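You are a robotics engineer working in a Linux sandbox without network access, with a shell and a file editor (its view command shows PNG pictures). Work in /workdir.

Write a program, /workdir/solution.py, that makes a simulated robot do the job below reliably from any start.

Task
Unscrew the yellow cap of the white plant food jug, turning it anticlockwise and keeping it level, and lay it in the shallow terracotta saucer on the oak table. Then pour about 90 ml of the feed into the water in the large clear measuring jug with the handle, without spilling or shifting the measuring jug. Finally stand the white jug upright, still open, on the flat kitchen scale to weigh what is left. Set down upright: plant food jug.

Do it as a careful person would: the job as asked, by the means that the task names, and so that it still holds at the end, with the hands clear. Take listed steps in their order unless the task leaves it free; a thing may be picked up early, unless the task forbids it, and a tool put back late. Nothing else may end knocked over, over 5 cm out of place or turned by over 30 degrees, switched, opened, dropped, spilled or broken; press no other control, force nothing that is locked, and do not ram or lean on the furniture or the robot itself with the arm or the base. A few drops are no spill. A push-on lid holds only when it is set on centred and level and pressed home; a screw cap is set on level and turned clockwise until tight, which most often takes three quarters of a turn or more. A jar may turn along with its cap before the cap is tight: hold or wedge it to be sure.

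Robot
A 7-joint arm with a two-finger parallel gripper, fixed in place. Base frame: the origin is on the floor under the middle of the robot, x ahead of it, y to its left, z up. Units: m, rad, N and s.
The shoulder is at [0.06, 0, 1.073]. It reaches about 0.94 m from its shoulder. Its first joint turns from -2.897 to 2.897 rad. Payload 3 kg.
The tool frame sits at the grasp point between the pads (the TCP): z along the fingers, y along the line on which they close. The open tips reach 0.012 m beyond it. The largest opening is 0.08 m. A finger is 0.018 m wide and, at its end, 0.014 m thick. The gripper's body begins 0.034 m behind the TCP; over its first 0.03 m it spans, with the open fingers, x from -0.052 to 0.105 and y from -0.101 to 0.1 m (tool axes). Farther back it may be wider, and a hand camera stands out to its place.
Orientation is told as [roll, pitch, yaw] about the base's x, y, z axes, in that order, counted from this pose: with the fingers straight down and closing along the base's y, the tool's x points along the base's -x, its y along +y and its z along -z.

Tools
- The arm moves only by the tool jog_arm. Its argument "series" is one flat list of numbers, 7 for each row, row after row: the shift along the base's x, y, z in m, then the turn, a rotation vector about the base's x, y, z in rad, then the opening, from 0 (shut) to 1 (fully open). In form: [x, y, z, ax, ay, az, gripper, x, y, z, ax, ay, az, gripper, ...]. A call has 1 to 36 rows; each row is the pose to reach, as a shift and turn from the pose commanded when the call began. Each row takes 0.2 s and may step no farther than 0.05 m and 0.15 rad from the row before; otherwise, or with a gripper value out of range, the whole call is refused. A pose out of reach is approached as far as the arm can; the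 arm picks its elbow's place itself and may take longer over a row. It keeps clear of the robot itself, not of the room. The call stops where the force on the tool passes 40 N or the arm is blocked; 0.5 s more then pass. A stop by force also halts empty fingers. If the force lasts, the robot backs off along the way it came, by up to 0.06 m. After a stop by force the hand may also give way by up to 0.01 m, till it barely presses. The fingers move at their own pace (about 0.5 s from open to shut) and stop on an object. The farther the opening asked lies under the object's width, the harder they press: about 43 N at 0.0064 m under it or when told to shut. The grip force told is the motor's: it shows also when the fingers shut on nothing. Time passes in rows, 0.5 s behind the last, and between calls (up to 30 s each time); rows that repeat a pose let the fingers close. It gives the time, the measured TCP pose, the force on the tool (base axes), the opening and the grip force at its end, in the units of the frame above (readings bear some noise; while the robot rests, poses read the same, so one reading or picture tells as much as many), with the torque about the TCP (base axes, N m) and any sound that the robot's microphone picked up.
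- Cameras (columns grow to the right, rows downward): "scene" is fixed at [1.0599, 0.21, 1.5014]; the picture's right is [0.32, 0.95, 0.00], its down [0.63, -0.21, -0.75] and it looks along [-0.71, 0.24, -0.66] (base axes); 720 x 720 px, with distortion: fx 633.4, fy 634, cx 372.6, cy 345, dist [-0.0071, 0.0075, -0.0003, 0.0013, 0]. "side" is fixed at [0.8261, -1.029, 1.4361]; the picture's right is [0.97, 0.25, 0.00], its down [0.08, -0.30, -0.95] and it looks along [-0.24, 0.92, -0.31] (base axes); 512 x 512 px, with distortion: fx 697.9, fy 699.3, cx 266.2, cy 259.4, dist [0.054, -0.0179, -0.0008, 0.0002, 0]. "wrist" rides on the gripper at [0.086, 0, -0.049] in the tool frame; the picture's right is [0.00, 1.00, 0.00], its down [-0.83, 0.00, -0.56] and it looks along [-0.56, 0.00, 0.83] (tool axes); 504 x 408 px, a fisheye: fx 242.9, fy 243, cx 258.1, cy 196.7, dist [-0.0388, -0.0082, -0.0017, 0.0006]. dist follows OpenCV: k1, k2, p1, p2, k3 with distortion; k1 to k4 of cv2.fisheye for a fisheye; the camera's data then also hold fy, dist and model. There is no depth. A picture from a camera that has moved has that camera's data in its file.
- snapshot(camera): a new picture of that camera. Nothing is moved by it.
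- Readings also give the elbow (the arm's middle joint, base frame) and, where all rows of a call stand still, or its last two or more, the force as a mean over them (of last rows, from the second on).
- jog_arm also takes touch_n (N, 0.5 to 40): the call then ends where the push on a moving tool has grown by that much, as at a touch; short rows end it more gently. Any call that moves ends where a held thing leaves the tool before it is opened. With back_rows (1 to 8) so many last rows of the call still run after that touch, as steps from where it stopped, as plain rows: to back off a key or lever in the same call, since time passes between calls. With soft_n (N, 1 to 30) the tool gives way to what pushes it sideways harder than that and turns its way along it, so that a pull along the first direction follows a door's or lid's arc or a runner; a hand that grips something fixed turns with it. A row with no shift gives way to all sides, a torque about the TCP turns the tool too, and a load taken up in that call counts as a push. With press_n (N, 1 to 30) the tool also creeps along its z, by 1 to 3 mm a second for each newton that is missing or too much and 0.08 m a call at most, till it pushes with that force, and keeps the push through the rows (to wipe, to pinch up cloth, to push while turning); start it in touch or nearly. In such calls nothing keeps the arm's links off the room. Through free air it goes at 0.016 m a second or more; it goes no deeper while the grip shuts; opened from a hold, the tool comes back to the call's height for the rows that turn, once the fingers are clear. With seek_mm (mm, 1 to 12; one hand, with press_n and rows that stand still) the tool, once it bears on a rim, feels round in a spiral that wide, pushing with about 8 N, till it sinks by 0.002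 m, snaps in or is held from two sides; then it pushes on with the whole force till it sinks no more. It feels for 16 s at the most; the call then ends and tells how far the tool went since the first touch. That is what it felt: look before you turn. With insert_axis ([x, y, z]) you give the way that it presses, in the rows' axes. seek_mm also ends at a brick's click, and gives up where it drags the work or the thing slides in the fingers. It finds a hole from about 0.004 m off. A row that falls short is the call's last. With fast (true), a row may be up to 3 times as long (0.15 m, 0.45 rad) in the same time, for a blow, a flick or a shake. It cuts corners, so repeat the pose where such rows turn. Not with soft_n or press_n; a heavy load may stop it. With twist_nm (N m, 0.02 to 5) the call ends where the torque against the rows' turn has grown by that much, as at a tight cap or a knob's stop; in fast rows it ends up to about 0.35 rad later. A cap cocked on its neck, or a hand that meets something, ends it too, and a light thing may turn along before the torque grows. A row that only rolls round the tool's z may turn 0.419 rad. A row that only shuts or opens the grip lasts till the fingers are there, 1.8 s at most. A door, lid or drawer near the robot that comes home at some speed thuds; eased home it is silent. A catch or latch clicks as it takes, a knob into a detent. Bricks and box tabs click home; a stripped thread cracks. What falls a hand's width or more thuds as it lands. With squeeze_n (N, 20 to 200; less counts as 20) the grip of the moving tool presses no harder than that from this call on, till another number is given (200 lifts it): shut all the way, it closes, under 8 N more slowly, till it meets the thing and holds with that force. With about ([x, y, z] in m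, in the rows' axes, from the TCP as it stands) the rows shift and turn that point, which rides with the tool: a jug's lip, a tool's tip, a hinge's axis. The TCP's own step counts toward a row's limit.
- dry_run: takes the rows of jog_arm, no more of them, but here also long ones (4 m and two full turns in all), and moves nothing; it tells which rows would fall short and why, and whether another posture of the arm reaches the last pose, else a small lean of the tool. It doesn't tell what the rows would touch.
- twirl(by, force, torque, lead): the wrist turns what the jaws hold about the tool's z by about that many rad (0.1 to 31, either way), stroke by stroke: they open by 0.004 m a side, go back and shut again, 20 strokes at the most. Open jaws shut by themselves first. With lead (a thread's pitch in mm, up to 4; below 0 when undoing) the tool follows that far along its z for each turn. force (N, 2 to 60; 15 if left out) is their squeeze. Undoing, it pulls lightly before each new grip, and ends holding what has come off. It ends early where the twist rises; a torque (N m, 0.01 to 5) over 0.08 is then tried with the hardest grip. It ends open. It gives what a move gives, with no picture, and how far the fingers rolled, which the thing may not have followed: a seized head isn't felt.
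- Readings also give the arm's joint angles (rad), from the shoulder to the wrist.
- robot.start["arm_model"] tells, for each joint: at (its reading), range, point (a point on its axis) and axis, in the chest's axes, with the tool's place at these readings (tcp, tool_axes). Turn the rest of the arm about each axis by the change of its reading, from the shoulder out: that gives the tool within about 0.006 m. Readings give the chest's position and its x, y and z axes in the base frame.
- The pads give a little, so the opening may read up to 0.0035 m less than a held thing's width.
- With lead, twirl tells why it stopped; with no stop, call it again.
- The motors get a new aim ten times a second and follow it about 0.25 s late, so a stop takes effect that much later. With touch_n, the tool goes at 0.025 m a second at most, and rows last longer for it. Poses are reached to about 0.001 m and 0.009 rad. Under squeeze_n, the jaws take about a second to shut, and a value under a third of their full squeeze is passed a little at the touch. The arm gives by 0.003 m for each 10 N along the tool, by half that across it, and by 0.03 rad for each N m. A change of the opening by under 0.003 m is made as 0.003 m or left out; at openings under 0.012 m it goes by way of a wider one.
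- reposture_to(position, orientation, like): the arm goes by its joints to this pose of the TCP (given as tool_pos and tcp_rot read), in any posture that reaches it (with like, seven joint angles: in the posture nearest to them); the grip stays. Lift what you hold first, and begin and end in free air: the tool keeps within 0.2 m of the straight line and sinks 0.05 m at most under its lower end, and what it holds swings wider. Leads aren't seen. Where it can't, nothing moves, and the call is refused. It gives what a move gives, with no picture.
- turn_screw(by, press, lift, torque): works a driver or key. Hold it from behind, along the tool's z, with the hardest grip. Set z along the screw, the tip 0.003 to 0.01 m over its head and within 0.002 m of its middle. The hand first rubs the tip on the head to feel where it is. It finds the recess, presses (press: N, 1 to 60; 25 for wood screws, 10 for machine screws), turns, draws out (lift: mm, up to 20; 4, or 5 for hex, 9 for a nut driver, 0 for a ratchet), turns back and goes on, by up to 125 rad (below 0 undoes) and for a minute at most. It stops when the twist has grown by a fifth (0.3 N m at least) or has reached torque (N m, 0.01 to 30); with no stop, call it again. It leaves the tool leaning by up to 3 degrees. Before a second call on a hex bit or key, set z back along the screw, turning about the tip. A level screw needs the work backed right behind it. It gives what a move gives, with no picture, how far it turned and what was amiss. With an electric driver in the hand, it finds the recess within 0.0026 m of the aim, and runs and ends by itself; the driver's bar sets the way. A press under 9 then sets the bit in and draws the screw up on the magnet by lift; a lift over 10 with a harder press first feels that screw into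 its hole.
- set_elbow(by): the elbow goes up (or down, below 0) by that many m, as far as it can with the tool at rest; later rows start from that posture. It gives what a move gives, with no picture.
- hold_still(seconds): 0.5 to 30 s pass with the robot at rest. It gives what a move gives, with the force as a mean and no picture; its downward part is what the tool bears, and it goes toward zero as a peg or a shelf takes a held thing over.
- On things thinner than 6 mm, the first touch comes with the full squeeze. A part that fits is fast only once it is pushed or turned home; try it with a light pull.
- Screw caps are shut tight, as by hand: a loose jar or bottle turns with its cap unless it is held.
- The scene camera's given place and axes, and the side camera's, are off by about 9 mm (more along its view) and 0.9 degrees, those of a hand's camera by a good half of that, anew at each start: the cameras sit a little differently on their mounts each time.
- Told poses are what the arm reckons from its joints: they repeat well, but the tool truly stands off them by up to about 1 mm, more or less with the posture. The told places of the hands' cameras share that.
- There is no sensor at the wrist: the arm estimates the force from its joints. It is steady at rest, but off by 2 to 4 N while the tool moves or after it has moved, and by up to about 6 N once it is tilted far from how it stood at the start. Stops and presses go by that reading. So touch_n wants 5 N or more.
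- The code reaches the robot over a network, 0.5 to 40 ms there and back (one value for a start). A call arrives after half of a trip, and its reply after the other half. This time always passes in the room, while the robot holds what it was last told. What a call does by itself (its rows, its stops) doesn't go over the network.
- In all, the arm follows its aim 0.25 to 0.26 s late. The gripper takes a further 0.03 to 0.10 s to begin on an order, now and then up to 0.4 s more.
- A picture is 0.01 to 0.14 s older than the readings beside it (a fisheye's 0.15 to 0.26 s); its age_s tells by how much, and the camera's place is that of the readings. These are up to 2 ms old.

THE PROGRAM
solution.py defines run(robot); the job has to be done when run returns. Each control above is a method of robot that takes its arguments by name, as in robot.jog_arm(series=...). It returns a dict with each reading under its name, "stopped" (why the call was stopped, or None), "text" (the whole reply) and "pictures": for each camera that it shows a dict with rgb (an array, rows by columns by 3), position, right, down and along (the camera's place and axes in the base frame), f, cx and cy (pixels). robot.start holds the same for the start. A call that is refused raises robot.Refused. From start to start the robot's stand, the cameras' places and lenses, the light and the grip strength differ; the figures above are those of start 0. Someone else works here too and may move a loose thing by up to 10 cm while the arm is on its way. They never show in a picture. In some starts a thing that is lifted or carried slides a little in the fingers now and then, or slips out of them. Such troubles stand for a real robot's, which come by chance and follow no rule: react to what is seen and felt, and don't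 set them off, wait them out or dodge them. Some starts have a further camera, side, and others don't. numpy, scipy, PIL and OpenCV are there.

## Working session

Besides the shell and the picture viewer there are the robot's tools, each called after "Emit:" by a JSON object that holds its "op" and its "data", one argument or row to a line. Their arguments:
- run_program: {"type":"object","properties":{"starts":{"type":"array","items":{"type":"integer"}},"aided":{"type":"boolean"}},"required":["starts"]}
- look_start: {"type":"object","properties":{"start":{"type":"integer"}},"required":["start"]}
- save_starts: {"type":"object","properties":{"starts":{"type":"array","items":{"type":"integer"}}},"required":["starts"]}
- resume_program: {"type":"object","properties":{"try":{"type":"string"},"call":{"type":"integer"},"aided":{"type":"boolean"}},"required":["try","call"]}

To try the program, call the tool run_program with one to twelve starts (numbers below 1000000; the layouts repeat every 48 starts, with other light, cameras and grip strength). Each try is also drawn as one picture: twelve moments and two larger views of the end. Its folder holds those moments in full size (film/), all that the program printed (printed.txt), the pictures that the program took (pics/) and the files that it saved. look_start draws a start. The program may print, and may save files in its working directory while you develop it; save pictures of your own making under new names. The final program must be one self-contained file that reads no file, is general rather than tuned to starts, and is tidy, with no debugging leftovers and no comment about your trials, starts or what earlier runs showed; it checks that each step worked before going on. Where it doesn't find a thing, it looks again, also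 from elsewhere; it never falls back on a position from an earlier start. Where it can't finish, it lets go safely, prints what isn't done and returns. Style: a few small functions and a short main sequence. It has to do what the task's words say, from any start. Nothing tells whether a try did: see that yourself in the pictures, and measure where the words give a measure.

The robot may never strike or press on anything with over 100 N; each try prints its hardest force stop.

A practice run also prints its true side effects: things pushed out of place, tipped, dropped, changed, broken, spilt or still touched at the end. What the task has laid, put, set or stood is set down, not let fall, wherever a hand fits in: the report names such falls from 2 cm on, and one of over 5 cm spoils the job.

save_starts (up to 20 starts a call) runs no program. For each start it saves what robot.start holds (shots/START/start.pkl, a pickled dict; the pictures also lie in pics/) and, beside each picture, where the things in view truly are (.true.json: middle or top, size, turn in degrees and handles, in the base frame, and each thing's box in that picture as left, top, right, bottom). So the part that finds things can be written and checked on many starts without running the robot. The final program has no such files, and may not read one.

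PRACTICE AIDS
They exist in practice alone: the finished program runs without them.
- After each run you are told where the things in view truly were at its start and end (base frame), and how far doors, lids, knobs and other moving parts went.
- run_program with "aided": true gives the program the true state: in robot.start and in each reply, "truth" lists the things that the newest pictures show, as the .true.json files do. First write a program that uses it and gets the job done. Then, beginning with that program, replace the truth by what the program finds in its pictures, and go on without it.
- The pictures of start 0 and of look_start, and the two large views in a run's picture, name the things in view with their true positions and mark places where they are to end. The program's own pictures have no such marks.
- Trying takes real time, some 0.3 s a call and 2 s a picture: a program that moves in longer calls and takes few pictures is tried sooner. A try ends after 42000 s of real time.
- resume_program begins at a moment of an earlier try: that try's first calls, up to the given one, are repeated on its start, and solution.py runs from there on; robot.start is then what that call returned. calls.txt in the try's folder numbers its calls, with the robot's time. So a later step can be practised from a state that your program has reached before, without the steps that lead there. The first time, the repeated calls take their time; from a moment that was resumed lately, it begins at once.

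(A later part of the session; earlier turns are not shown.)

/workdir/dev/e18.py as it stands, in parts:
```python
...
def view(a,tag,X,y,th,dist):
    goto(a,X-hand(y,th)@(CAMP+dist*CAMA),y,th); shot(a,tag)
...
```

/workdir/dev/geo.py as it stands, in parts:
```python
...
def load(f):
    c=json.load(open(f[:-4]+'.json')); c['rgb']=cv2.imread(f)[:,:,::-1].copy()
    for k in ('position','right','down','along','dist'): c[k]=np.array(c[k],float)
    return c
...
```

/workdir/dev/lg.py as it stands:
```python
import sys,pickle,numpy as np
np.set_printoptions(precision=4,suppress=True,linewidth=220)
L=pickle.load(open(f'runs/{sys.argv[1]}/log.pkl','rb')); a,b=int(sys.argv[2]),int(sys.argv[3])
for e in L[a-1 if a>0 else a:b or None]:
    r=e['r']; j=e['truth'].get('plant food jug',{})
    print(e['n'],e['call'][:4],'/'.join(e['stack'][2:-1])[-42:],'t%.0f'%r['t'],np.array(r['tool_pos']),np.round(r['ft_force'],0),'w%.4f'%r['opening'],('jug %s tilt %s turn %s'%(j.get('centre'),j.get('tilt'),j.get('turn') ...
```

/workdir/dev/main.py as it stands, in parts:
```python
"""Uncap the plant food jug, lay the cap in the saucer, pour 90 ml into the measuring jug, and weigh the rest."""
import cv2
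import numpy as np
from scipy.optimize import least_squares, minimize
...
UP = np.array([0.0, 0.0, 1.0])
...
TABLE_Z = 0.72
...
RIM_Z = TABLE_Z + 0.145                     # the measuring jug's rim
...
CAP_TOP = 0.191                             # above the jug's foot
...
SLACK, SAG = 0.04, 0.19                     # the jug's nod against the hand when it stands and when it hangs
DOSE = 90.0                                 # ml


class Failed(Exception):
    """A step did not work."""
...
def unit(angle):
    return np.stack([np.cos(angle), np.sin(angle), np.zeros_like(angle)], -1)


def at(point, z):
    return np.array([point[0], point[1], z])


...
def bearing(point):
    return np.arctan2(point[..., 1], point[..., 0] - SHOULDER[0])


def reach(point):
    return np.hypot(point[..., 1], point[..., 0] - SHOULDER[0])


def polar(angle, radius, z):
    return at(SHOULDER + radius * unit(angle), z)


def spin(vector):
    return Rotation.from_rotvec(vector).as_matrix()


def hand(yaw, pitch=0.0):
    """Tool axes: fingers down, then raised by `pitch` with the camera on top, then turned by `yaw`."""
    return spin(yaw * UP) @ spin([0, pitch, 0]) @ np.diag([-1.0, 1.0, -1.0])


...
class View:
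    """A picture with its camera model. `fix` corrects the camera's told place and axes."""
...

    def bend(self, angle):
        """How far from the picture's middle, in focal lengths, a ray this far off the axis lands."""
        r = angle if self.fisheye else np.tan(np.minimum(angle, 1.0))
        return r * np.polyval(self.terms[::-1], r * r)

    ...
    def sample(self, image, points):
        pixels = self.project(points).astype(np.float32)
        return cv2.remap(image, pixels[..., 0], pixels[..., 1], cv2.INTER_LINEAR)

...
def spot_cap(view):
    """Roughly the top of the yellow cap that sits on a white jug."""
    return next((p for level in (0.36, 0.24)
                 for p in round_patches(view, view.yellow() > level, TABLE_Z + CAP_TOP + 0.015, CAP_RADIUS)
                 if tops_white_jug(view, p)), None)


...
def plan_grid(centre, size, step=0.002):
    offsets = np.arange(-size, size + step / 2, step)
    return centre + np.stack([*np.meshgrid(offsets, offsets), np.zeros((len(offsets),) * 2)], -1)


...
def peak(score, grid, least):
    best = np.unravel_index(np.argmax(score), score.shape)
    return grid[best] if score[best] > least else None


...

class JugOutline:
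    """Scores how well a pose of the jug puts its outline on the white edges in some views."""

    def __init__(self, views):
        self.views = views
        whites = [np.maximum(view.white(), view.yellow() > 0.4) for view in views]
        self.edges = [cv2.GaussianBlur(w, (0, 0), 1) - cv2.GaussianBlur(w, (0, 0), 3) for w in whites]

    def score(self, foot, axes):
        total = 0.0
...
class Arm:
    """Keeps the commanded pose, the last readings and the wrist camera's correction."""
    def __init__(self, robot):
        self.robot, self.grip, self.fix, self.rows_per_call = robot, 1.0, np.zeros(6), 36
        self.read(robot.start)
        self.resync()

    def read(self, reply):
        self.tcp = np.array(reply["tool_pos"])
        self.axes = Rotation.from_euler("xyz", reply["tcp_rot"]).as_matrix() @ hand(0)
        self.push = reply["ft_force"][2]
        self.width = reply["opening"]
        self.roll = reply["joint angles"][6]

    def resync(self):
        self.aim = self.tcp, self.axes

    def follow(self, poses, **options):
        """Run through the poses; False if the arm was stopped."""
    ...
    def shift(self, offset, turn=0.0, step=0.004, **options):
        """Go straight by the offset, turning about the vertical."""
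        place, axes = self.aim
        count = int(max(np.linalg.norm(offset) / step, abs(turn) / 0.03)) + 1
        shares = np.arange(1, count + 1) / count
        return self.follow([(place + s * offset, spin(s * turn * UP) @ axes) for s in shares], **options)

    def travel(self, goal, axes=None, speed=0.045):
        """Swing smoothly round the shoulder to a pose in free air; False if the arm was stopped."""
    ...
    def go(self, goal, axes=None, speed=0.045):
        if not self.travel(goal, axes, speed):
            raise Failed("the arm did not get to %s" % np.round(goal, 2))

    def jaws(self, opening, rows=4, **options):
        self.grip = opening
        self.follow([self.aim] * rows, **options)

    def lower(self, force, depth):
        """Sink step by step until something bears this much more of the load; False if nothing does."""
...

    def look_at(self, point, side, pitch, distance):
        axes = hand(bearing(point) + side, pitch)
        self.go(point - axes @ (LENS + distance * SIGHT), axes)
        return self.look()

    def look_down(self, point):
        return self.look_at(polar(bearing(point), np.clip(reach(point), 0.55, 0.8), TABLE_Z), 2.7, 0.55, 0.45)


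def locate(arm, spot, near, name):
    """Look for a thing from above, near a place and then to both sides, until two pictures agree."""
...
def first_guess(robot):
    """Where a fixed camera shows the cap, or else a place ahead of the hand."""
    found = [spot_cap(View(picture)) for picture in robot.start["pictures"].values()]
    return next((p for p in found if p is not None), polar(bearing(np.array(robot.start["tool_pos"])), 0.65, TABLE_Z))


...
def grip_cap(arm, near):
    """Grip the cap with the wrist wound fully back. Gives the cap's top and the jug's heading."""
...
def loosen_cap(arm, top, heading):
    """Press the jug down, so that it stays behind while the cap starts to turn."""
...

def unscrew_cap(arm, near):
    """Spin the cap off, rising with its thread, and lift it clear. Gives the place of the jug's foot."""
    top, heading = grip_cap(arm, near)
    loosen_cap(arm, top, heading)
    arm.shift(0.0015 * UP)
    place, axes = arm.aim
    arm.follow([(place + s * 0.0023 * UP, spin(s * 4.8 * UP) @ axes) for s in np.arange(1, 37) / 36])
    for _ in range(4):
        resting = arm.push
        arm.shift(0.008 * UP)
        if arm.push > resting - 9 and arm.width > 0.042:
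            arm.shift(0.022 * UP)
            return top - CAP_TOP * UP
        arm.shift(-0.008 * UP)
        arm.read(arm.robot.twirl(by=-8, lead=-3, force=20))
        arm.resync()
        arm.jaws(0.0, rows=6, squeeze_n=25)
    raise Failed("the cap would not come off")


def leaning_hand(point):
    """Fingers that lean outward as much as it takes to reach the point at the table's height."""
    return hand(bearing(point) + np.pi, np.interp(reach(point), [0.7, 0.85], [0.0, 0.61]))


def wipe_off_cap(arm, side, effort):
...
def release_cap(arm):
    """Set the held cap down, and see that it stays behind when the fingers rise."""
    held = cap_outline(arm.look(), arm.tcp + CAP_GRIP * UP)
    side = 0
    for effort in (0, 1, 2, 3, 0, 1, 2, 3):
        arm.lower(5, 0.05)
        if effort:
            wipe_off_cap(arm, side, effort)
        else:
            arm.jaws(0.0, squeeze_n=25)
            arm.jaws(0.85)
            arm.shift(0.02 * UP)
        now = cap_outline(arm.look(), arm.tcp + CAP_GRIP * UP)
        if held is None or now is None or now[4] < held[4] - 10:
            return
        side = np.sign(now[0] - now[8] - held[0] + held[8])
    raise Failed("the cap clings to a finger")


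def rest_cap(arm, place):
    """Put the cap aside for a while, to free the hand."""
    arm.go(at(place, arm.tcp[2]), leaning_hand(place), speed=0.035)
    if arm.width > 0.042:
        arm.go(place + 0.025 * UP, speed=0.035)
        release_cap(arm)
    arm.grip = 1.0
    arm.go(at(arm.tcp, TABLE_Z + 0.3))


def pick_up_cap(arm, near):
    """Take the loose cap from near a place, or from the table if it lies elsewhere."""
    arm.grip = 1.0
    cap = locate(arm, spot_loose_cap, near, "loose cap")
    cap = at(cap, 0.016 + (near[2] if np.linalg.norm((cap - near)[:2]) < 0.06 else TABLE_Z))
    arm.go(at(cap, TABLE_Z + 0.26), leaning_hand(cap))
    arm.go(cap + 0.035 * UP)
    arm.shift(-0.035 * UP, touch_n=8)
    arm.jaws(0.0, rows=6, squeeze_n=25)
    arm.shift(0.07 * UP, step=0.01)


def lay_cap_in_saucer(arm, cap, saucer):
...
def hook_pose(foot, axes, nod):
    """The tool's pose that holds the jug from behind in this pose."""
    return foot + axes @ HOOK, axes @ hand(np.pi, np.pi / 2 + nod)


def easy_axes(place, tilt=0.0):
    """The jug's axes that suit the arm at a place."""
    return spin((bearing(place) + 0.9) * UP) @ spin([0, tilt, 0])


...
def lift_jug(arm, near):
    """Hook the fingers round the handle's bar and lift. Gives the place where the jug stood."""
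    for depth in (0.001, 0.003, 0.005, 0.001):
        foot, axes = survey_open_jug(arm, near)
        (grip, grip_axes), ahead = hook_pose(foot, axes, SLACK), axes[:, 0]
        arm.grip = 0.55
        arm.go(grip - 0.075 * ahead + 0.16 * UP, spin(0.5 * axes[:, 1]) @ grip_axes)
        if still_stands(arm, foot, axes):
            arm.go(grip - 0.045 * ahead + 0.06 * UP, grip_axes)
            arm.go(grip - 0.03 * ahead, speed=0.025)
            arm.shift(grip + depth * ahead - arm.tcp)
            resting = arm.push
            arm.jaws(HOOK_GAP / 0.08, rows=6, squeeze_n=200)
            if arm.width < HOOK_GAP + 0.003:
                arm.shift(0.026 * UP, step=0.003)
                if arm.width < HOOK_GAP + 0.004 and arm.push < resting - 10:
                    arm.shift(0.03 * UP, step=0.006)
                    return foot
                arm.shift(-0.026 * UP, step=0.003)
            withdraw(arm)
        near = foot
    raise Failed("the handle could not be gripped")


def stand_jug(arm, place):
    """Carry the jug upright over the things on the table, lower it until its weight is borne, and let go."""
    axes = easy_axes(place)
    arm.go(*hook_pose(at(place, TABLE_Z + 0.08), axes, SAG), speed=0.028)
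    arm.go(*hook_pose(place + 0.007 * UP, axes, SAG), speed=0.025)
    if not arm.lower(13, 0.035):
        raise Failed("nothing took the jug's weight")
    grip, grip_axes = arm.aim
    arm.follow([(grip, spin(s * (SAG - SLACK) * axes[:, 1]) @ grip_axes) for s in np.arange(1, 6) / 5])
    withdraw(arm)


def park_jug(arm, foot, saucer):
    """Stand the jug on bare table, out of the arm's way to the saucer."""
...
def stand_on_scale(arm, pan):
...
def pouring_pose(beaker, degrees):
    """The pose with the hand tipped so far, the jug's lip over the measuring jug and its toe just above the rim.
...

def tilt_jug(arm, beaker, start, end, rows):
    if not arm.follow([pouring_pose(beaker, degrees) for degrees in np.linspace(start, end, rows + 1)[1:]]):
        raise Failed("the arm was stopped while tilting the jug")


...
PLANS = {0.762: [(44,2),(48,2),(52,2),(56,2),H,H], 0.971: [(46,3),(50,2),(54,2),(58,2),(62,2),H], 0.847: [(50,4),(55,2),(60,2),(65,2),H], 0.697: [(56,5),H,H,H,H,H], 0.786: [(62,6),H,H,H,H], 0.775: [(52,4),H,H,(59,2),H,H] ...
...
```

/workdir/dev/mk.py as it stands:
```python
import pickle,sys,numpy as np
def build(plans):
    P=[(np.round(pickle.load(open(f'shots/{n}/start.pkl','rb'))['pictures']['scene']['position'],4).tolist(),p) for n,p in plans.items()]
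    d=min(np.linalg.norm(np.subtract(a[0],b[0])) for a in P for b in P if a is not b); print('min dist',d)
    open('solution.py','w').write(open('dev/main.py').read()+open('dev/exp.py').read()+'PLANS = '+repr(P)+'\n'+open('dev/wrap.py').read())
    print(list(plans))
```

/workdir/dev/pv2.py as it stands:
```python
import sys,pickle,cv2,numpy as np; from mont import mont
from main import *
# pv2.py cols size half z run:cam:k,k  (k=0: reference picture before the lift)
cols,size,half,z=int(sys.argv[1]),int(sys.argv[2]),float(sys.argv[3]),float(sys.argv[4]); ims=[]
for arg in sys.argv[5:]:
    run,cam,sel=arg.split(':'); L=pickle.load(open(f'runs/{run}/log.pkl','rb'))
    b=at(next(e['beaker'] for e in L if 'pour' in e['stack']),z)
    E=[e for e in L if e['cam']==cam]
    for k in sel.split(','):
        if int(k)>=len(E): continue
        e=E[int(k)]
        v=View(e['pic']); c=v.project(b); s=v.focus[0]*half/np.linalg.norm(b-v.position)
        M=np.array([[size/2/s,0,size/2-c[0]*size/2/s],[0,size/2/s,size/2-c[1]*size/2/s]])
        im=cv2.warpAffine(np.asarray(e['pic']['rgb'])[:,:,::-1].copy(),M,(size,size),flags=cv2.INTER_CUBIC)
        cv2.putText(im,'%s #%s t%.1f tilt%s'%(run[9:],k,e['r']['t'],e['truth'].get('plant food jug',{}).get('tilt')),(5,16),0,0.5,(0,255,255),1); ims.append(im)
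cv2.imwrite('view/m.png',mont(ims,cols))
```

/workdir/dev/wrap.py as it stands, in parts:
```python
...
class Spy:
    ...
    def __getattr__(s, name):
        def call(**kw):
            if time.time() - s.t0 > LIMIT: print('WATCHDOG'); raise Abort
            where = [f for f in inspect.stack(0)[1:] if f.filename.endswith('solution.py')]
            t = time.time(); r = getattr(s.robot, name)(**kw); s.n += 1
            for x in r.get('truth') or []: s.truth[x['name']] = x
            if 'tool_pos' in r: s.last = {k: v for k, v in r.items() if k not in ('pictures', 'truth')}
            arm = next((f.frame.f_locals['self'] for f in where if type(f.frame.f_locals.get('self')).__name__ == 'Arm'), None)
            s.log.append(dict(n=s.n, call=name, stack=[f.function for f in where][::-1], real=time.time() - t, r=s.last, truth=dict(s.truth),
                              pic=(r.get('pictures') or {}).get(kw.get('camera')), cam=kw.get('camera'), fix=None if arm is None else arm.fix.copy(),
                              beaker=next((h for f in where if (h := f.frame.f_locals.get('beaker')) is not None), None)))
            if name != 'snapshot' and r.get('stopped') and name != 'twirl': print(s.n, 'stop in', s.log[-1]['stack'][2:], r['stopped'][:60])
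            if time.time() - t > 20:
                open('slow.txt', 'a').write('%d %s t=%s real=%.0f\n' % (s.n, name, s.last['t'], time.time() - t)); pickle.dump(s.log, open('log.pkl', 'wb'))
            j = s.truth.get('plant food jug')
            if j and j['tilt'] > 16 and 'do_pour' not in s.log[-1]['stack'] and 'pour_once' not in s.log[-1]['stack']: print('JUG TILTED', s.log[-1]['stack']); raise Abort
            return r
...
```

View /workdir/view/m.png

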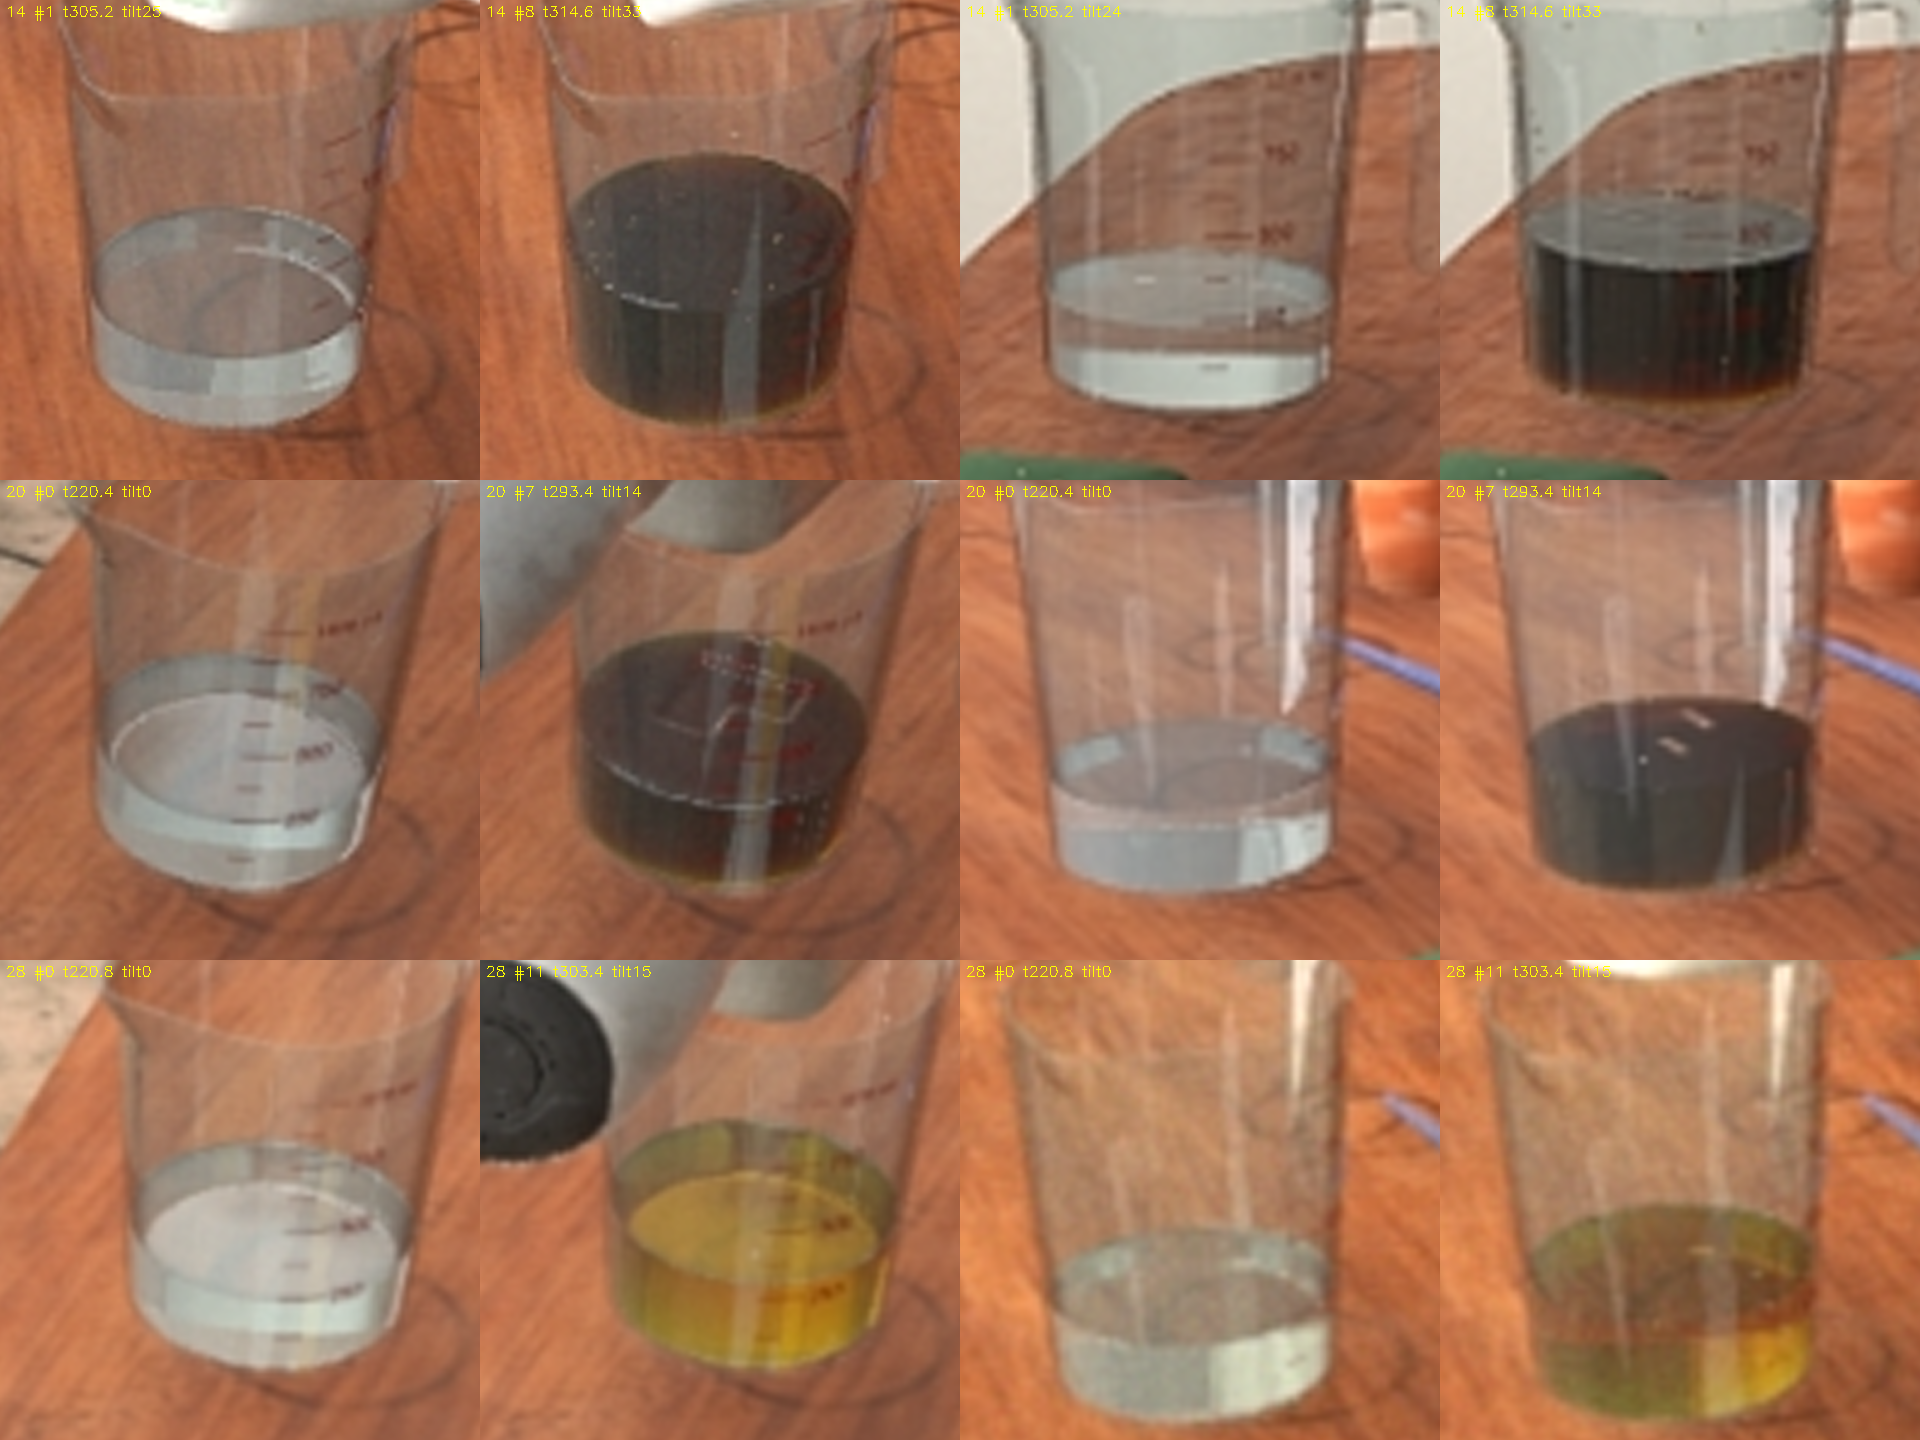

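```bash
cd /workdir; export PYTHONPATH=$PYTHONPATH:dev; python dev/pv2.py 8 240 0.085 0.78 039_start28:scene:1,4,5,6,7,8,9,12 039_start22:scene:5,6,7,8 039_start21:scene:5,6,7,8 039_start24:scene:5,6,7,8,9,10 039_start23:scene:6,7 040_start34:scene:5,6,7,8 040_start35:scene:5,6,7 040_start36:scene:8 039_start30:scene:5,6,7,8,9 040_start42:scene:5,6,7
```

```text
(no output)
```

View /workdir/view/m.png

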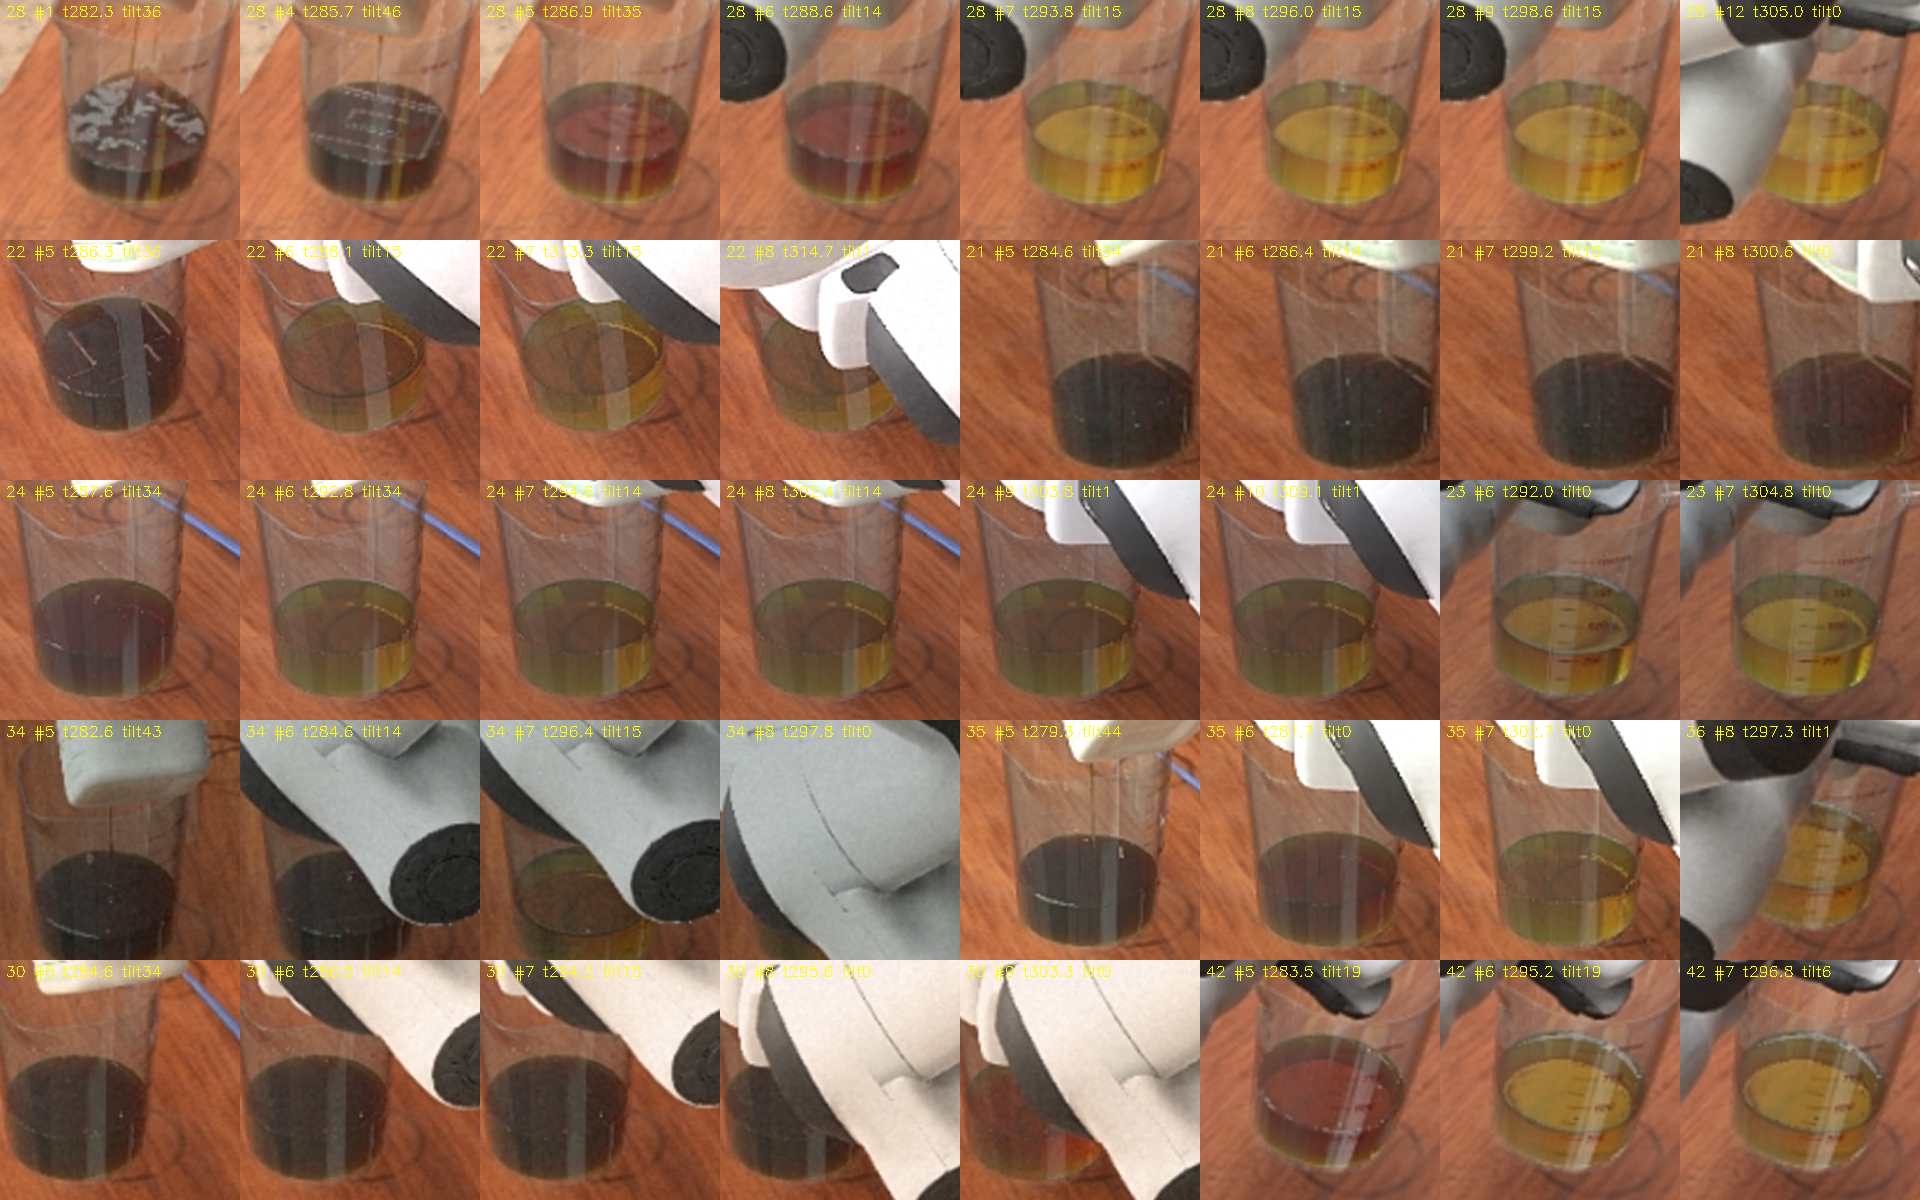

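```bash
cd /workdir; export PYTHONPATH=$PYTHONPATH:dev; cat > dev/t_level.py <<'E'
import sys,pickle,glob,cv2,numpy as np
from main import *
np.set_printoptions(precision=0,suppress=True,linewidth=220)
def liquid_edges(view, arcs):
    r, g, _ = cv2.split(view.sample(view.rgb, arcs))
    return np.gradient(cv2.GaussianBlur(r - g, (0, 0), 1, sigmaY=3), axis=0).mean(1)
def amount_added(before, now, beaker):
    away = np.arctan2(*(beaker - before.position)[1::-1])
    levels = np.arange(-0.03, 0.13, 0.0005)[:, None, None]
    arcs = at(beaker, TABLE_Z) + levels * UP + (0.048 + 0.08 * levels) * unit(away + np.linspace(-1, 1, 41))
    arcs = max((arcs + side * unit(away + np.pi / 2) for side in np.arange(-0.05, 0.05, 0.002)),
               key=lambda arcs: liquid_edges(before, arcs[:-60]).max())
    old = liquid_edges(before, arcs)
    zero = np.argmax(old[:-60])
    new = liquid_edges(now, arcs)[zero:zero + 60]
    water = arcs[max(zero-30,0):zero-5]
    tint = np.abs(now.sample(now.rgb, water) - before.sample(before.rgb, water)).mean()
    return np.argmax(new) * 0.5 * 7.7, new.max() / old[zero], old[zero], levels[zero,0,0]*1e3, tint
def drift(before, now, place, size):
    old = before.sample(before.rgb, plan_grid(place, size)); new = now.sample(now.rgb, plan_grid(place, size + 0.12))
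    m = cv2.matchTemplate(new, old, cv2.TM_CCOEFF_NORMED)
    return peak(m, plan_grid(np.zeros(3), 0.12), -1)[:2]*1e3, m.max()
if __name__=='__main__':
  for cam in ('scene','side'):
   print(cam)
   for run in sorted(glob.glob('runs/038_*')+glob.glob('runs/039_*')+glob.glob('runs/040_*')):
    try: L=pickle.load(open(f'{run}/log.pkl','rb')); b=next(e['beaker'] for e in L if 'pour' in e['stack'])
    except Exception: continue
    E=[e for e in L if e['cam']==cam]
    ref=View(E[0]['pic'] if '038' not in run else pickle.load(open('shots/%s/start.pkl'%run.split('start')[1],'rb'))['pictures'][cam])
    T=[e['truth']['plant food jug']['tilt'] for e in E]
    k=[i for i in range(1,len(E)) if (T[i-1]>40 and 30<T[i]<38) or (20<T[i]<26 and i<3)]
    out=[]
    for i in k:
        a=amount_added(ref,View(E[i]['pic']),b); d=drift(ref,View(E[i]['pic']),at(b,TABLE_Z+0.02),0.07)
        out.append('%s: %.0f(%.2f) tint %.0f'%(T[i],a[0],a[1],a[4])+(' drift %s %.2f'%d if T[i]<26 else ''))
    if k: print(run[5:],'str %.1f zero %.0f'%a[2:4],' | '.join(out))
E
python dev/t_level.py; python dev/lg.py 040_start38 28 38
```

```text
scene
038_start12 str 2.2 zero 43 24: 4(0.02) tint 124 drift [  8. 102.] 0.36 | 34: 108(0.13) tint 41
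038_start13 str 1.8 zero 43 24: 0(0.99) tint 2 drift [0. 0.] 1.00 | 34: 150(0.98) tint 54
038_start14 str 2.5 zero 42 25: 0(0.94) tint 10 drift [0. 0.] 0.54 | 33: 169(0.60) tint 66
038_start15 str 1.8 zero 35 24: 0(1.03) tint 4 drift [0. 0.] 0.99 | 34: 112(0.76) tint 47
038_start17 str 2.3 zero 65 24: 0(0.98) tint 2 drift [0. 0.] 0.51 | 34: 150(0.71) tint 61
038_start18 str 2.0 zero 39 24: 0(1.14) tint 25 drift [0. 0.] 0.99 | 34: 127(0.69) tint 39
039_start19 str 2.3 zero 54 33: 62(0.53) tint 53
039_start20 str 2.1 zero 52 35: 65(0.70) tint 54
039_start21 str 1.7 zero 29 34: 65(0.51) tint 52
039_start22 str 2.1 zero 64 36: 65(0.72) tint 52
039_start23 str 2.2 zero 42 34: 62(0.57) tint 51
039_start24 str 2.2 zero 40 34: 65(0.61) tint 46
039_start25 str 1.6 zero -1 34: 73(0.74) tint 46
039_start26 str 2.8 zero 44 34: 69(0.58) tint 74
039_start27 str 2.1 zero 19 34: 58(0.62) tint 47
039_start28 str 2.5 zero 51 35: 65(0.51) tint 54
039_start30 str 2.1 zero 37 34: 73(0.75) tint 58
039_start31 str 2.3 zero 51 34: 58(0.19) tint 61
040_start32 str 1.7 zero 52 24: 0(0.98) tint 2 drift [0. 0.] 0.99
040_start33 str 2.0 zero 39 24: 4(0.20) tint 12 drift [2. 2.] 0.44
040_start34 str 1.7 zero 9 24: 0(0.97) tint 3 drift [0. 0.] 0.98
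040_start35 str 2.3 zero 31 24: 0(0.97) tint 1 drift [0. 0.] 1.00
040_start36 str 1.9 zero 51 24: 0(0.92) tint 6 drift [0. 0.] 1.00 | 33: 42(0.58) tint 56
040_start37 str 2.3 zero 32 24: 0(0.96) tint 5 drift [0. 0.] 1.00
040_start42 str 2.1 zero 53 22: 0(0.98) tint 2 drift [0. 0.] 0.98
side
038_start12 str 1.8 zero 48 24: 0(1.02) tint 2 drift [0. 0.] 0.84 | 34: 112(0.43) tint 51
038_start13 str 1.4 zero 41 24: 0(1.14) tint 15 drift [0. 0.] 0.99 | 34: 139(0.77) tint 35
038_start14 str 1.3 zero 6 24: 0(1.06) tint 12 drift [0. 0.] 0.52 | 33: 62(0.29) tint 84
038_start15 str 1.0 zero 63 24: 0(1.55) tint 18 drift [-2. -8.] 0.76 | 34: 104(1.32) tint 35
038_start17 str 1.6 zero 46 24: 0(1.14) tint 11 drift [0. 0.] 0.83 | 34: 150(0.97) tint 51
038_start18 str 1.4 zero 12 24: 4(1.00) tint 12 drift [-120.   20.] 0.58 | 34: 85(0.29) tint 93
039_start19 str 2.0 zero 34 33: 62(0.47) tint 62
039_start20 str 2.1 zero 44 35: 62(0.47) tint 68
039_start21 str 1.9 zero 42 34: 62(0.46) tint 59
039_start22 str 1.9 zero 33 36: 58(0.39) tint 54
039_start23 str 1.9 zero 41 34: 50(0.36) tint 67
039_start24 str 1.7 zero 36 34: 58(0.55) tint 38
039_start25 str 2.0 zero 41 34: 65(0.60) tint 54
039_start26 str 1.9 zero 27 34: 65(0.51) tint 56
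039_start27 str 1.4 zero 33 34: 58(0.51) tint 52
039_start28 str 2.2 zero 28 35: 62(0.49) tint 73
039_start30 str 1.5 zero 28 34: 73(0.67) tint 48
039_start31 str 2.2 zero 28 34: 69(0.53) tint 55
040_start32 str 1.6 zero 38 24: 0(0.99) tint 1 drift [0. 0.] 1.00
040_start33 str 1.6 zero 29 24: 4(0.92) tint 7 drift [0. 0.] 0.99
040_start34 str 1.2 zero 29 24: 0(0.98) tint 2 drift [0. 0.] 0.99
040_start35 str 1.7 zero 38 24: 0(0.94) tint 4 drift [0. 0.] 1.00
040_start36 str 1.7 zero 41 24: 0(0.98) tint 8 drift [0. 0.] 0.99 | 33: 23(0.58) tint 51
040_start37 str 1.7 zero 41 24: 0(0.98) tint 2 drift [0. 0.] 0.99
040_start42 str 1.5 zero 45 21: 0(0.97) tint 1 drift [0. 0.] 0.99
28 jog_ run/unscrew_cap/loosen_cap/jaws t57 [0.3559 0.4961 0.9359] [2. 4. 2.] w0.0475  
29 snap run/unscrew_cap/loosen_cap t57 [0.3559 0.4961 0.9359] [2. 4. 2.] w0.0475 jug [0.356, 0.496, 0.845] tilt 0 turn None 
30 jog_ run/unscrew_cap/shift t58 [0.3552 0.4957 0.936 ] [3. 3. 0.] w0.0475  
31 jog_ run/unscrew_cap t66 [0.3543 0.4956 0.9386] [ 0.  2. -1.] w0.0475  real 11
32 jog_ run/unscrew_cap/shift t67 [0.3542 0.4955 0.9473] [-0.  1. -0.] w0.0475  
33 jog_ run/unscrew_cap/shift t69 [0.354  0.4955 0.9689] [-0.  1.  0.] w0.0000  
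34 jog_ run/rest_cap/go/travel t72 [0.5461 0.3606 0.9689] [-2.  1.  1.] w0.0000  
35 jog_ run/rest_cap/go/travel t74 [0.546  0.3607 1.0201] [ 0.  0. -1.] w0.0800  
36 jog_ /locate/locate/look_down/look_at/go/travel t77 [0.331  0.4795 1.0832] [-1. -0.  1.] w0.0800  
37 snap run/locate/locate/look_down/look_at t77 [0.331  0.4795 1.0832] [-1. -0.  1.] w0.0800 jug [0.355, 0.496, 0.845] tilt 0 turn None 
38 jog_ /locate/locate/look_down/look_at/go/travel t80 [0.4537 0.6676 1.0836] [-2.  1.  1.] w0.0800  
```

```bash
cd /workdir; export PYTHONPATH=$PYTHONPATH:dev; cp dev/main.py dev/main_v2.py; python - <<'E'
s=open('dev/main.py').read()
def rep(a,b):
    global s
    assert s.count(a)==1,(s.count(a),a)
    s=s.replace(a,b)

rep('''DOSE = 90.0                                 # ml
''','''UPRIGHT, DRIPPING, BRIMMING = -11, 4, 36    # the hand's tilt in degrees, for a jug that hangs in it
DOSE, DOSE_TILT = 90.0, 51.0                # ml, and the tilt at which a full jug gives that much in one go
ML_PER_MM = 7.7                             # in the measuring jug, just above its water
''')

rep('''class JugOutline:
''','''def drift(before, now, place, size):
    """How far the thing at a place was pushed between two pictures of a fixed camera, if the second shows it."""
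    match = cv2.matchTemplate(now.sample(now.rgb, plan_grid(place, size + 0.12)),
                              before.sample(before.rgb, plan_grid(place, size)), cv2.TM_CCOEFF_NORMED)
    offset = peak(match, plan_grid(np.zeros(3), 0.12), 0.85)
    return np.zeros(3) if offset is None else offset


def liquid_edges(view, arcs):
    """For arcs one above the other, how sharply liquid gives way to wood at each."""
    r, g, _ = cv2.split(view.sample(view.rgb, arcs))
    return np.gradient(cv2.GaussianBlur(r - g, (0, 0), 1, sigmaY=3), axis=0).mean(1)


def amount_added(before, now, beaker):
    """The ml by which the liquid's far edge rose between two pictures of a fixed camera; None if it is hidden."""
    away = np.arctan2(*(beaker - before.position)[1::-1])
    levels = np.arange(-0.03, 0.13, 0.0005)[:, None, None]
    wall = at(beaker, TABLE_Z) + levels * UP + (0.048 + 0.08 * levels) * unit(away + np.linspace(-1, 1, 41))
    arcs = max((wall + side * unit(away + np.pi / 2) for side in np.arange(-0.05, 0.05, 0.002)),
               key=lambda arcs: liquid_edges(before, arcs[:-60]).max())
    old = liquid_edges(before, arcs[:-60])
    new = liquid_edges(now, arcs)[np.argmax(old):][:60]
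    return 0.5 * np.argmax(new) * ML_PER_MM if new.max() > 0.35 * old.max() else None


class JugOutline:
''')

rep('''        self.robot, self.grip, self.fix, self.rows_per_call = robot, 1.0, np.zeros(6), 36
''','''        self.robot, self.grip, self.fix, self.rows_per_call = robot, 1.0, np.zeros(6), 36
        self.jug_origin = None              # where the jug in the hand was taken from
''')

rep('''    def look_at(self, point''','''    def overview(self):
        return View(self.robot.snapshot(camera="scene")["pictures"]["scene"])

    def look_at(self, point''')

a=s.index('def unscrew_cap'); b=s.index('def leaning_hand')
s=s[:a]+'''def unscrew_cap(arm, near):
    """Spin the cap out of its thread, rising with it. Gives the place of the jug's foot."""
    top, heading = grip_cap(arm, near)
    loosen_cap(arm, top, heading)
    arm.shift(0.0015 * UP)
    place, axes = arm.aim
    arm.follow([(place + s * 0.0023 * UP, spin(s * 4.8 * UP) @ axes) for s in np.arange(1, 37) / 36])
    return top - CAP_TOP * UP


def lift_cap(arm):
    """Lift the gripped cap clear of the neck, turning it on for as long as the jug's weight hangs on it."""
    for _ in range(4):
        resting = arm.push
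        arm.shift(0.008 * UP)
        if arm.push > resting - 9:
            return arm.shift(0.022 * UP)
        arm.shift(-0.008 * UP)
        arm.read(arm.robot.twirl(by=-8, lead=-3, force=20))
        arm.resync()
        arm.jaws(0.0, rows=6, squeeze_n=25)
    raise Failed("the cap would not come off")


'''+s[b:]

rep('''        arm.lower(5, 0.05)
''','''        arm.lower(5, arm.tcp[2] - TABLE_Z)
''')

a=s.index('def rest_cap'); b=s.index('def pick_up_cap')
s=s[:a]+'''def put_cap_aside(arm, jug, place):
    """Take the cap off the neck and rest it for a while, to free the hand. Should it slip back, take it again."""
    for _ in range(4):
        lift_cap(arm)
        if arm.width > 0.042 and arm.travel(at(place, arm.tcp[2]), leaning_hand(place), speed=0.035):
            arm.travel(place + 0.025 * UP, speed=0.035)
        if arm.width > 0.042:
            release_cap(arm)
        arm.jaws(1.0, rows=2)
        arm.go(at(arm.tcp, TABLE_Z + 0.3))
        if spot_cap(arm.look_down(jug)) is None:
            return
        grip_cap(arm, jug)
    raise Failed("the cap keeps slipping back onto the jug")


'''+s[b:]

rep('''                    arm.shift(0.03 * UP, step=0.006)
                    return foot
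''','''                    arm.jug_origin = foot
                    arm.shift(0.03 * UP, step=0.006)
                    return
''')
rep('''"""Hook the fingers round the handle's bar and lift. Gives the place where the jug stood."""''','''"""Hook the fingers round the handle's bar and lift."""''')
rep('''    grip, grip_axes = arm.aim
    arm.follow([(grip, spin(s * (SAG''','''    arm.jug_origin = None
    grip, grip_axes = arm.aim
    arm.follow([(grip, spin(s * (SAG''')

a=s.index('def tilt_jug')
s=s[:a]+'''def ramp(start, end, step):
    return np.linspace(start, end, int(np.ceil(abs(end - start) / step)) + 1)[1:]


def tilt_jug(arm, beaker, *course):
    if not arm.follow([pouring_pose(beaker, degrees) for degrees in np.concatenate(course)]):
        raise Failed("the arm was stopped while tilting the jug")


def dose(arm, beaker, added):
    """Pour in short goes, each a little steeper, until the level in the measuring jug has risen by the dose."""
    degrees = DOSE_TILT
    while degrees < 88:
        tilt_jug(arm, beaker, ramp(BRIMMING, degrees, 5), [degrees] * 12, ramp(degrees, BRIMMING, 5))
        amount = added(arm.overview())
        print("In the measuring jug:", "the level is hidden" if amount is None else "%.0f ml of feed" % amount)
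        if amount is None or amount > DOSE - 15:
            return
        degrees += (DOSE - amount) / 10 - 3
    raise Failed("the jug gives too little feed")


def drip_off(arm, beaker, degrees, sways):
    """Sway the jug gently, so that what has run down its outside drips into the measuring jug."""
    place, axes = pouring_pose(beaker, degrees)
    phases = np.arange(1, 9 * sways + 1) * 2 * np.pi / 9
    arm.follow([(place + 0.004 * np.sin(a) * axes[:, 1] + 0.003 * (1 - np.cos(a)) * UP, axes) for a in phases])


def pour(arm, surveyed, before):
    """Pour the dose into the measuring jug, which the picture `before` shows at the surveyed place."""
    arm.go(at(arm.tcp, pouring_pose(surveyed, UPRIGHT)[0][2]), speed=0.025)
    arm.go(*pouring_pose(surveyed, UPRIGHT), speed=0.025)
    tilt_jug(arm, surveyed, ramp(UPRIGHT, 14, 3.2))
    beaker = surveyed + drift(before, arm.overview(), surveyed, 0.07)
    arm.go(*pouring_pose(beaker, 14), speed=0.015)
    arm.rows_per_call = 9
    tilt_jug(arm, beaker, ramp(14, BRIMMING, 3.2))
    dose(arm, beaker, lambda now: amount_added(before, now.moved_by(surveyed - beaker), surveyed))
    tilt_jug(arm, beaker, ramp(BRIMMING, DRIPPING, 5.4))
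    drip_off(arm, beaker, DRIPPING, SWAYS[0])
    tilt_jug(arm, beaker, ramp(DRIPPING, UPRIGHT, 4))
    drip_off(arm, beaker, UPRIGHT, SWAYS[1])
    aside = polar(bearing(beaker) - 0.3, reach(beaker), RIM_Z + 0.018)
    arm.go(*hook_pose(aside, easy_axes(aside), SAG), speed=0.03)


SWAYS = (7, 6)


# ---------------------------------------------------------------- the job

def let_go(arm):
    """Put down what the hand holds, and rise clear."""
    if arm.jug_origin is not None:
        for place in (arm.tcp, arm.jug_origin):
            arm.go(*hook_pose(at(place, RIM_Z + 0.06), easy_axes(place), SAG), speed=0.025)
        return stand_jug(arm, arm.jug_origin)
    if arm.grip == 0 and arm.width > 0.015:
        arm.lower(5, arm.tcp[2] - TABLE_Z)
    arm.jaws(1.0)
    arm.shift(0.1 * UP, touch_n=6)


def run(robot):
    arm = Arm(robot)
    undone = ["unscrew the cap", "lay the cap in the saucer", "pour the feed", "stand the jug on the scale"]
    try:
        jug = first_guess(robot)
        pan = locate(arm, spot_scale, polar(bearing(jug) - 0.35, 0.7, TABLE_Z), "scale")
        cap = pan + 0.02 * unit(bearing(pan) + np.pi / 2)
        jug = unscrew_cap(arm, jug)
        put_cap_aside(arm, jug, cap)
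        undone.pop(0)

        saucer = locate(arm, spot_saucer, jug, "saucer")
        jug = park_jug(arm, jug, saucer)
        lay_cap_in_saucer(arm, cap, saucer)
        undone.pop(0)

        pan = locate(arm, spot_scale, pan, "scale")
        beaker = locate(arm, spot_beaker, polar(bearing(saucer) + 0.3, 0.7, TABLE_Z), "measuring jug")
        before = arm.overview()
        lift_jug(arm, jug)
        pour(arm, beaker, before)
        undone.pop(0)

        stand_on_scale(arm, pan + drift(before, arm.overview(), pan, 0.12))
        print("Done.")
    except (Failed, robot.Refused) as trouble:
        print("Not done: %s (%s)." % (", ".join(undone), trouble))
        with suppress(Failed, robot.Refused):
            let_go(arm)
'''
rep('''import cv2
''','''from contextlib import suppress

import cv2
''')
rep('''    def bend(self, angle):''','''    def moved_by(self, offset):
        """The view in which all things seem to lie this much farther on."""
        return View({**self.picture, "position": self.position + offset})

    def bend(self, angle):''')
open('dev/main.py','w').write(s)
E
python - <<'E'
import pickle,time,glob
from main import *
np.set_printoptions(precision=3,suppress=True)
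for run in ['039_start20','039_start21','039_start25','039_start31']:
    L=pickle.load(open(f'runs/{run}/log.pkl','rb')); b=next(e['beaker'] for e in L if 'pour' in e['stack'])
    E=[View(e['pic']) for e in L if e['cam']=='scene']
    t=time.process_time(); a=amount_added(E[0],E[min(5,len(E)-4)].moved_by(np.zeros(3)),b); t1=time.process_time()
    pan=np.array(L[-1]['truth']['kitchen scale pan']['top'])
    print(run,a,round(t1-t,2),drift(E[0],E[-1],pan,0.12),round(time.process_time()-t1,2),drift(E[0],E[0].moved_by(np.array([0.05,-0.03,0])),b,0.07), E[0].picture.keys())
print(ramp(36,51,5),ramp(-11,14,3.2),ramp(14,36,3.2),ramp(36,4,5.4),ramp(4,-11,4))
E
```

```text
039_start20 65.45 0.04 [0. 0. 0.] 0.01 [ 0.05 -0.03  0.  ] dict_keys(['position', 'right', 'down', 'along', 'f', 'cx', 'cy', 'fy', 'dist', 'model', 'age_s', 'rgb'])
039_start21 65.45 0.04 [0. 0. 0.] 0.01 [ 0.05 -0.03  0.  ] dict_keys(['position', 'right', 'down', 'along', 'f', 'cx', 'cy', 'fy', 'dist', 'model', 'age_s', 'rgb'])
039_start25 73.15 0.04 [0. 0. 0.] 0.01 [ 0.05 -0.03  0.  ] dict_keys(['position', 'right', 'down', 'along', 'f', 'cx', 'cy', 'fy', 'dist', 'model', 'age_s', 'rgb'])
039_start31 None 0.04 [0. 0. 0.] 0.01 [ 0.05 -0.03  0.  ] dict_keys(['position', 'right', 'down', 'along', 'f', 'cx', 'cy', 'fy', 'dist', 'model', 'age_s', 'rgb'])
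[41. 46. 51.] [-7.875 -4.75  -1.625  1.5    4.625  7.75  10.875 14.   ] [17.143 20.286 23.429 26.571 29.714 32.857 36.   ] [30.667 25.333 20.    14.667  9.333  4.   ] [  0.25  -3.5   -7.25 -11.  ]
```

```bash
cd /workdir; export PYTHONPATH=$PYTHONPATH:dev; sed -i "s/'do_pour' not in s.log\[-1\]\['stack'\] and 'pour_once' not in s.log\[-1\]\['stack'\]/'pour' not in s.log[-1]['stack']/" dev/wrap.py; grep -n TILTED dev/wrap.py | cut -c1-200
cat > dev/exp.py <<'E'

# ---- experiment
CALIB = False
_pour, _amount = pour, amount_added
def pour(arm, surveyed, before):
    _pour(arm, polar(bearing(surveyed) - 0.3, reach(surveyed), surveyed[2]) if CALIB else surveyed, before)
def amount_added(*a):
    return None if CALIB else _amount(*a)
_run0 = run
def run(robot):
    p = np.array(robot.start["pictures"]["scene"]["position"])
    plan = min(PLANS, key=lambda x: np.linalg.norm(p - x[0]))[1]
    print(plan); globals().update(plan)
    _run0(robot)
E
python - <<'E'
from mk import build
build({38:{},44:dict(CALIB=True,SWAYS=(3,3)),45:{},46:{},47:{},48:{},49:{},51:dict(SWAYS=(5,0)),52:dict(SWAYS=(0,9)),53:dict(SWAYS=(4,4)),54:dict(DOSE_TILT=47.0),55:dict(DOSE_TILT=43.0)})
E
python -c "import ast;ast.parse(open('solution.py').read())"; python -m pyflakes dev/main.py 2>/dev/null
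```

```text
26:            if j and j['tilt'] > 16 and 'pour' not in s.log[-1]['stack']: print('JUG TILTED', s.log[-1]['stack']); raise Abort
min dist 0.04312563043017468
[38, 44, 45, 46, 47, 48, 49, 51, 52, 53, 54, 55]
```

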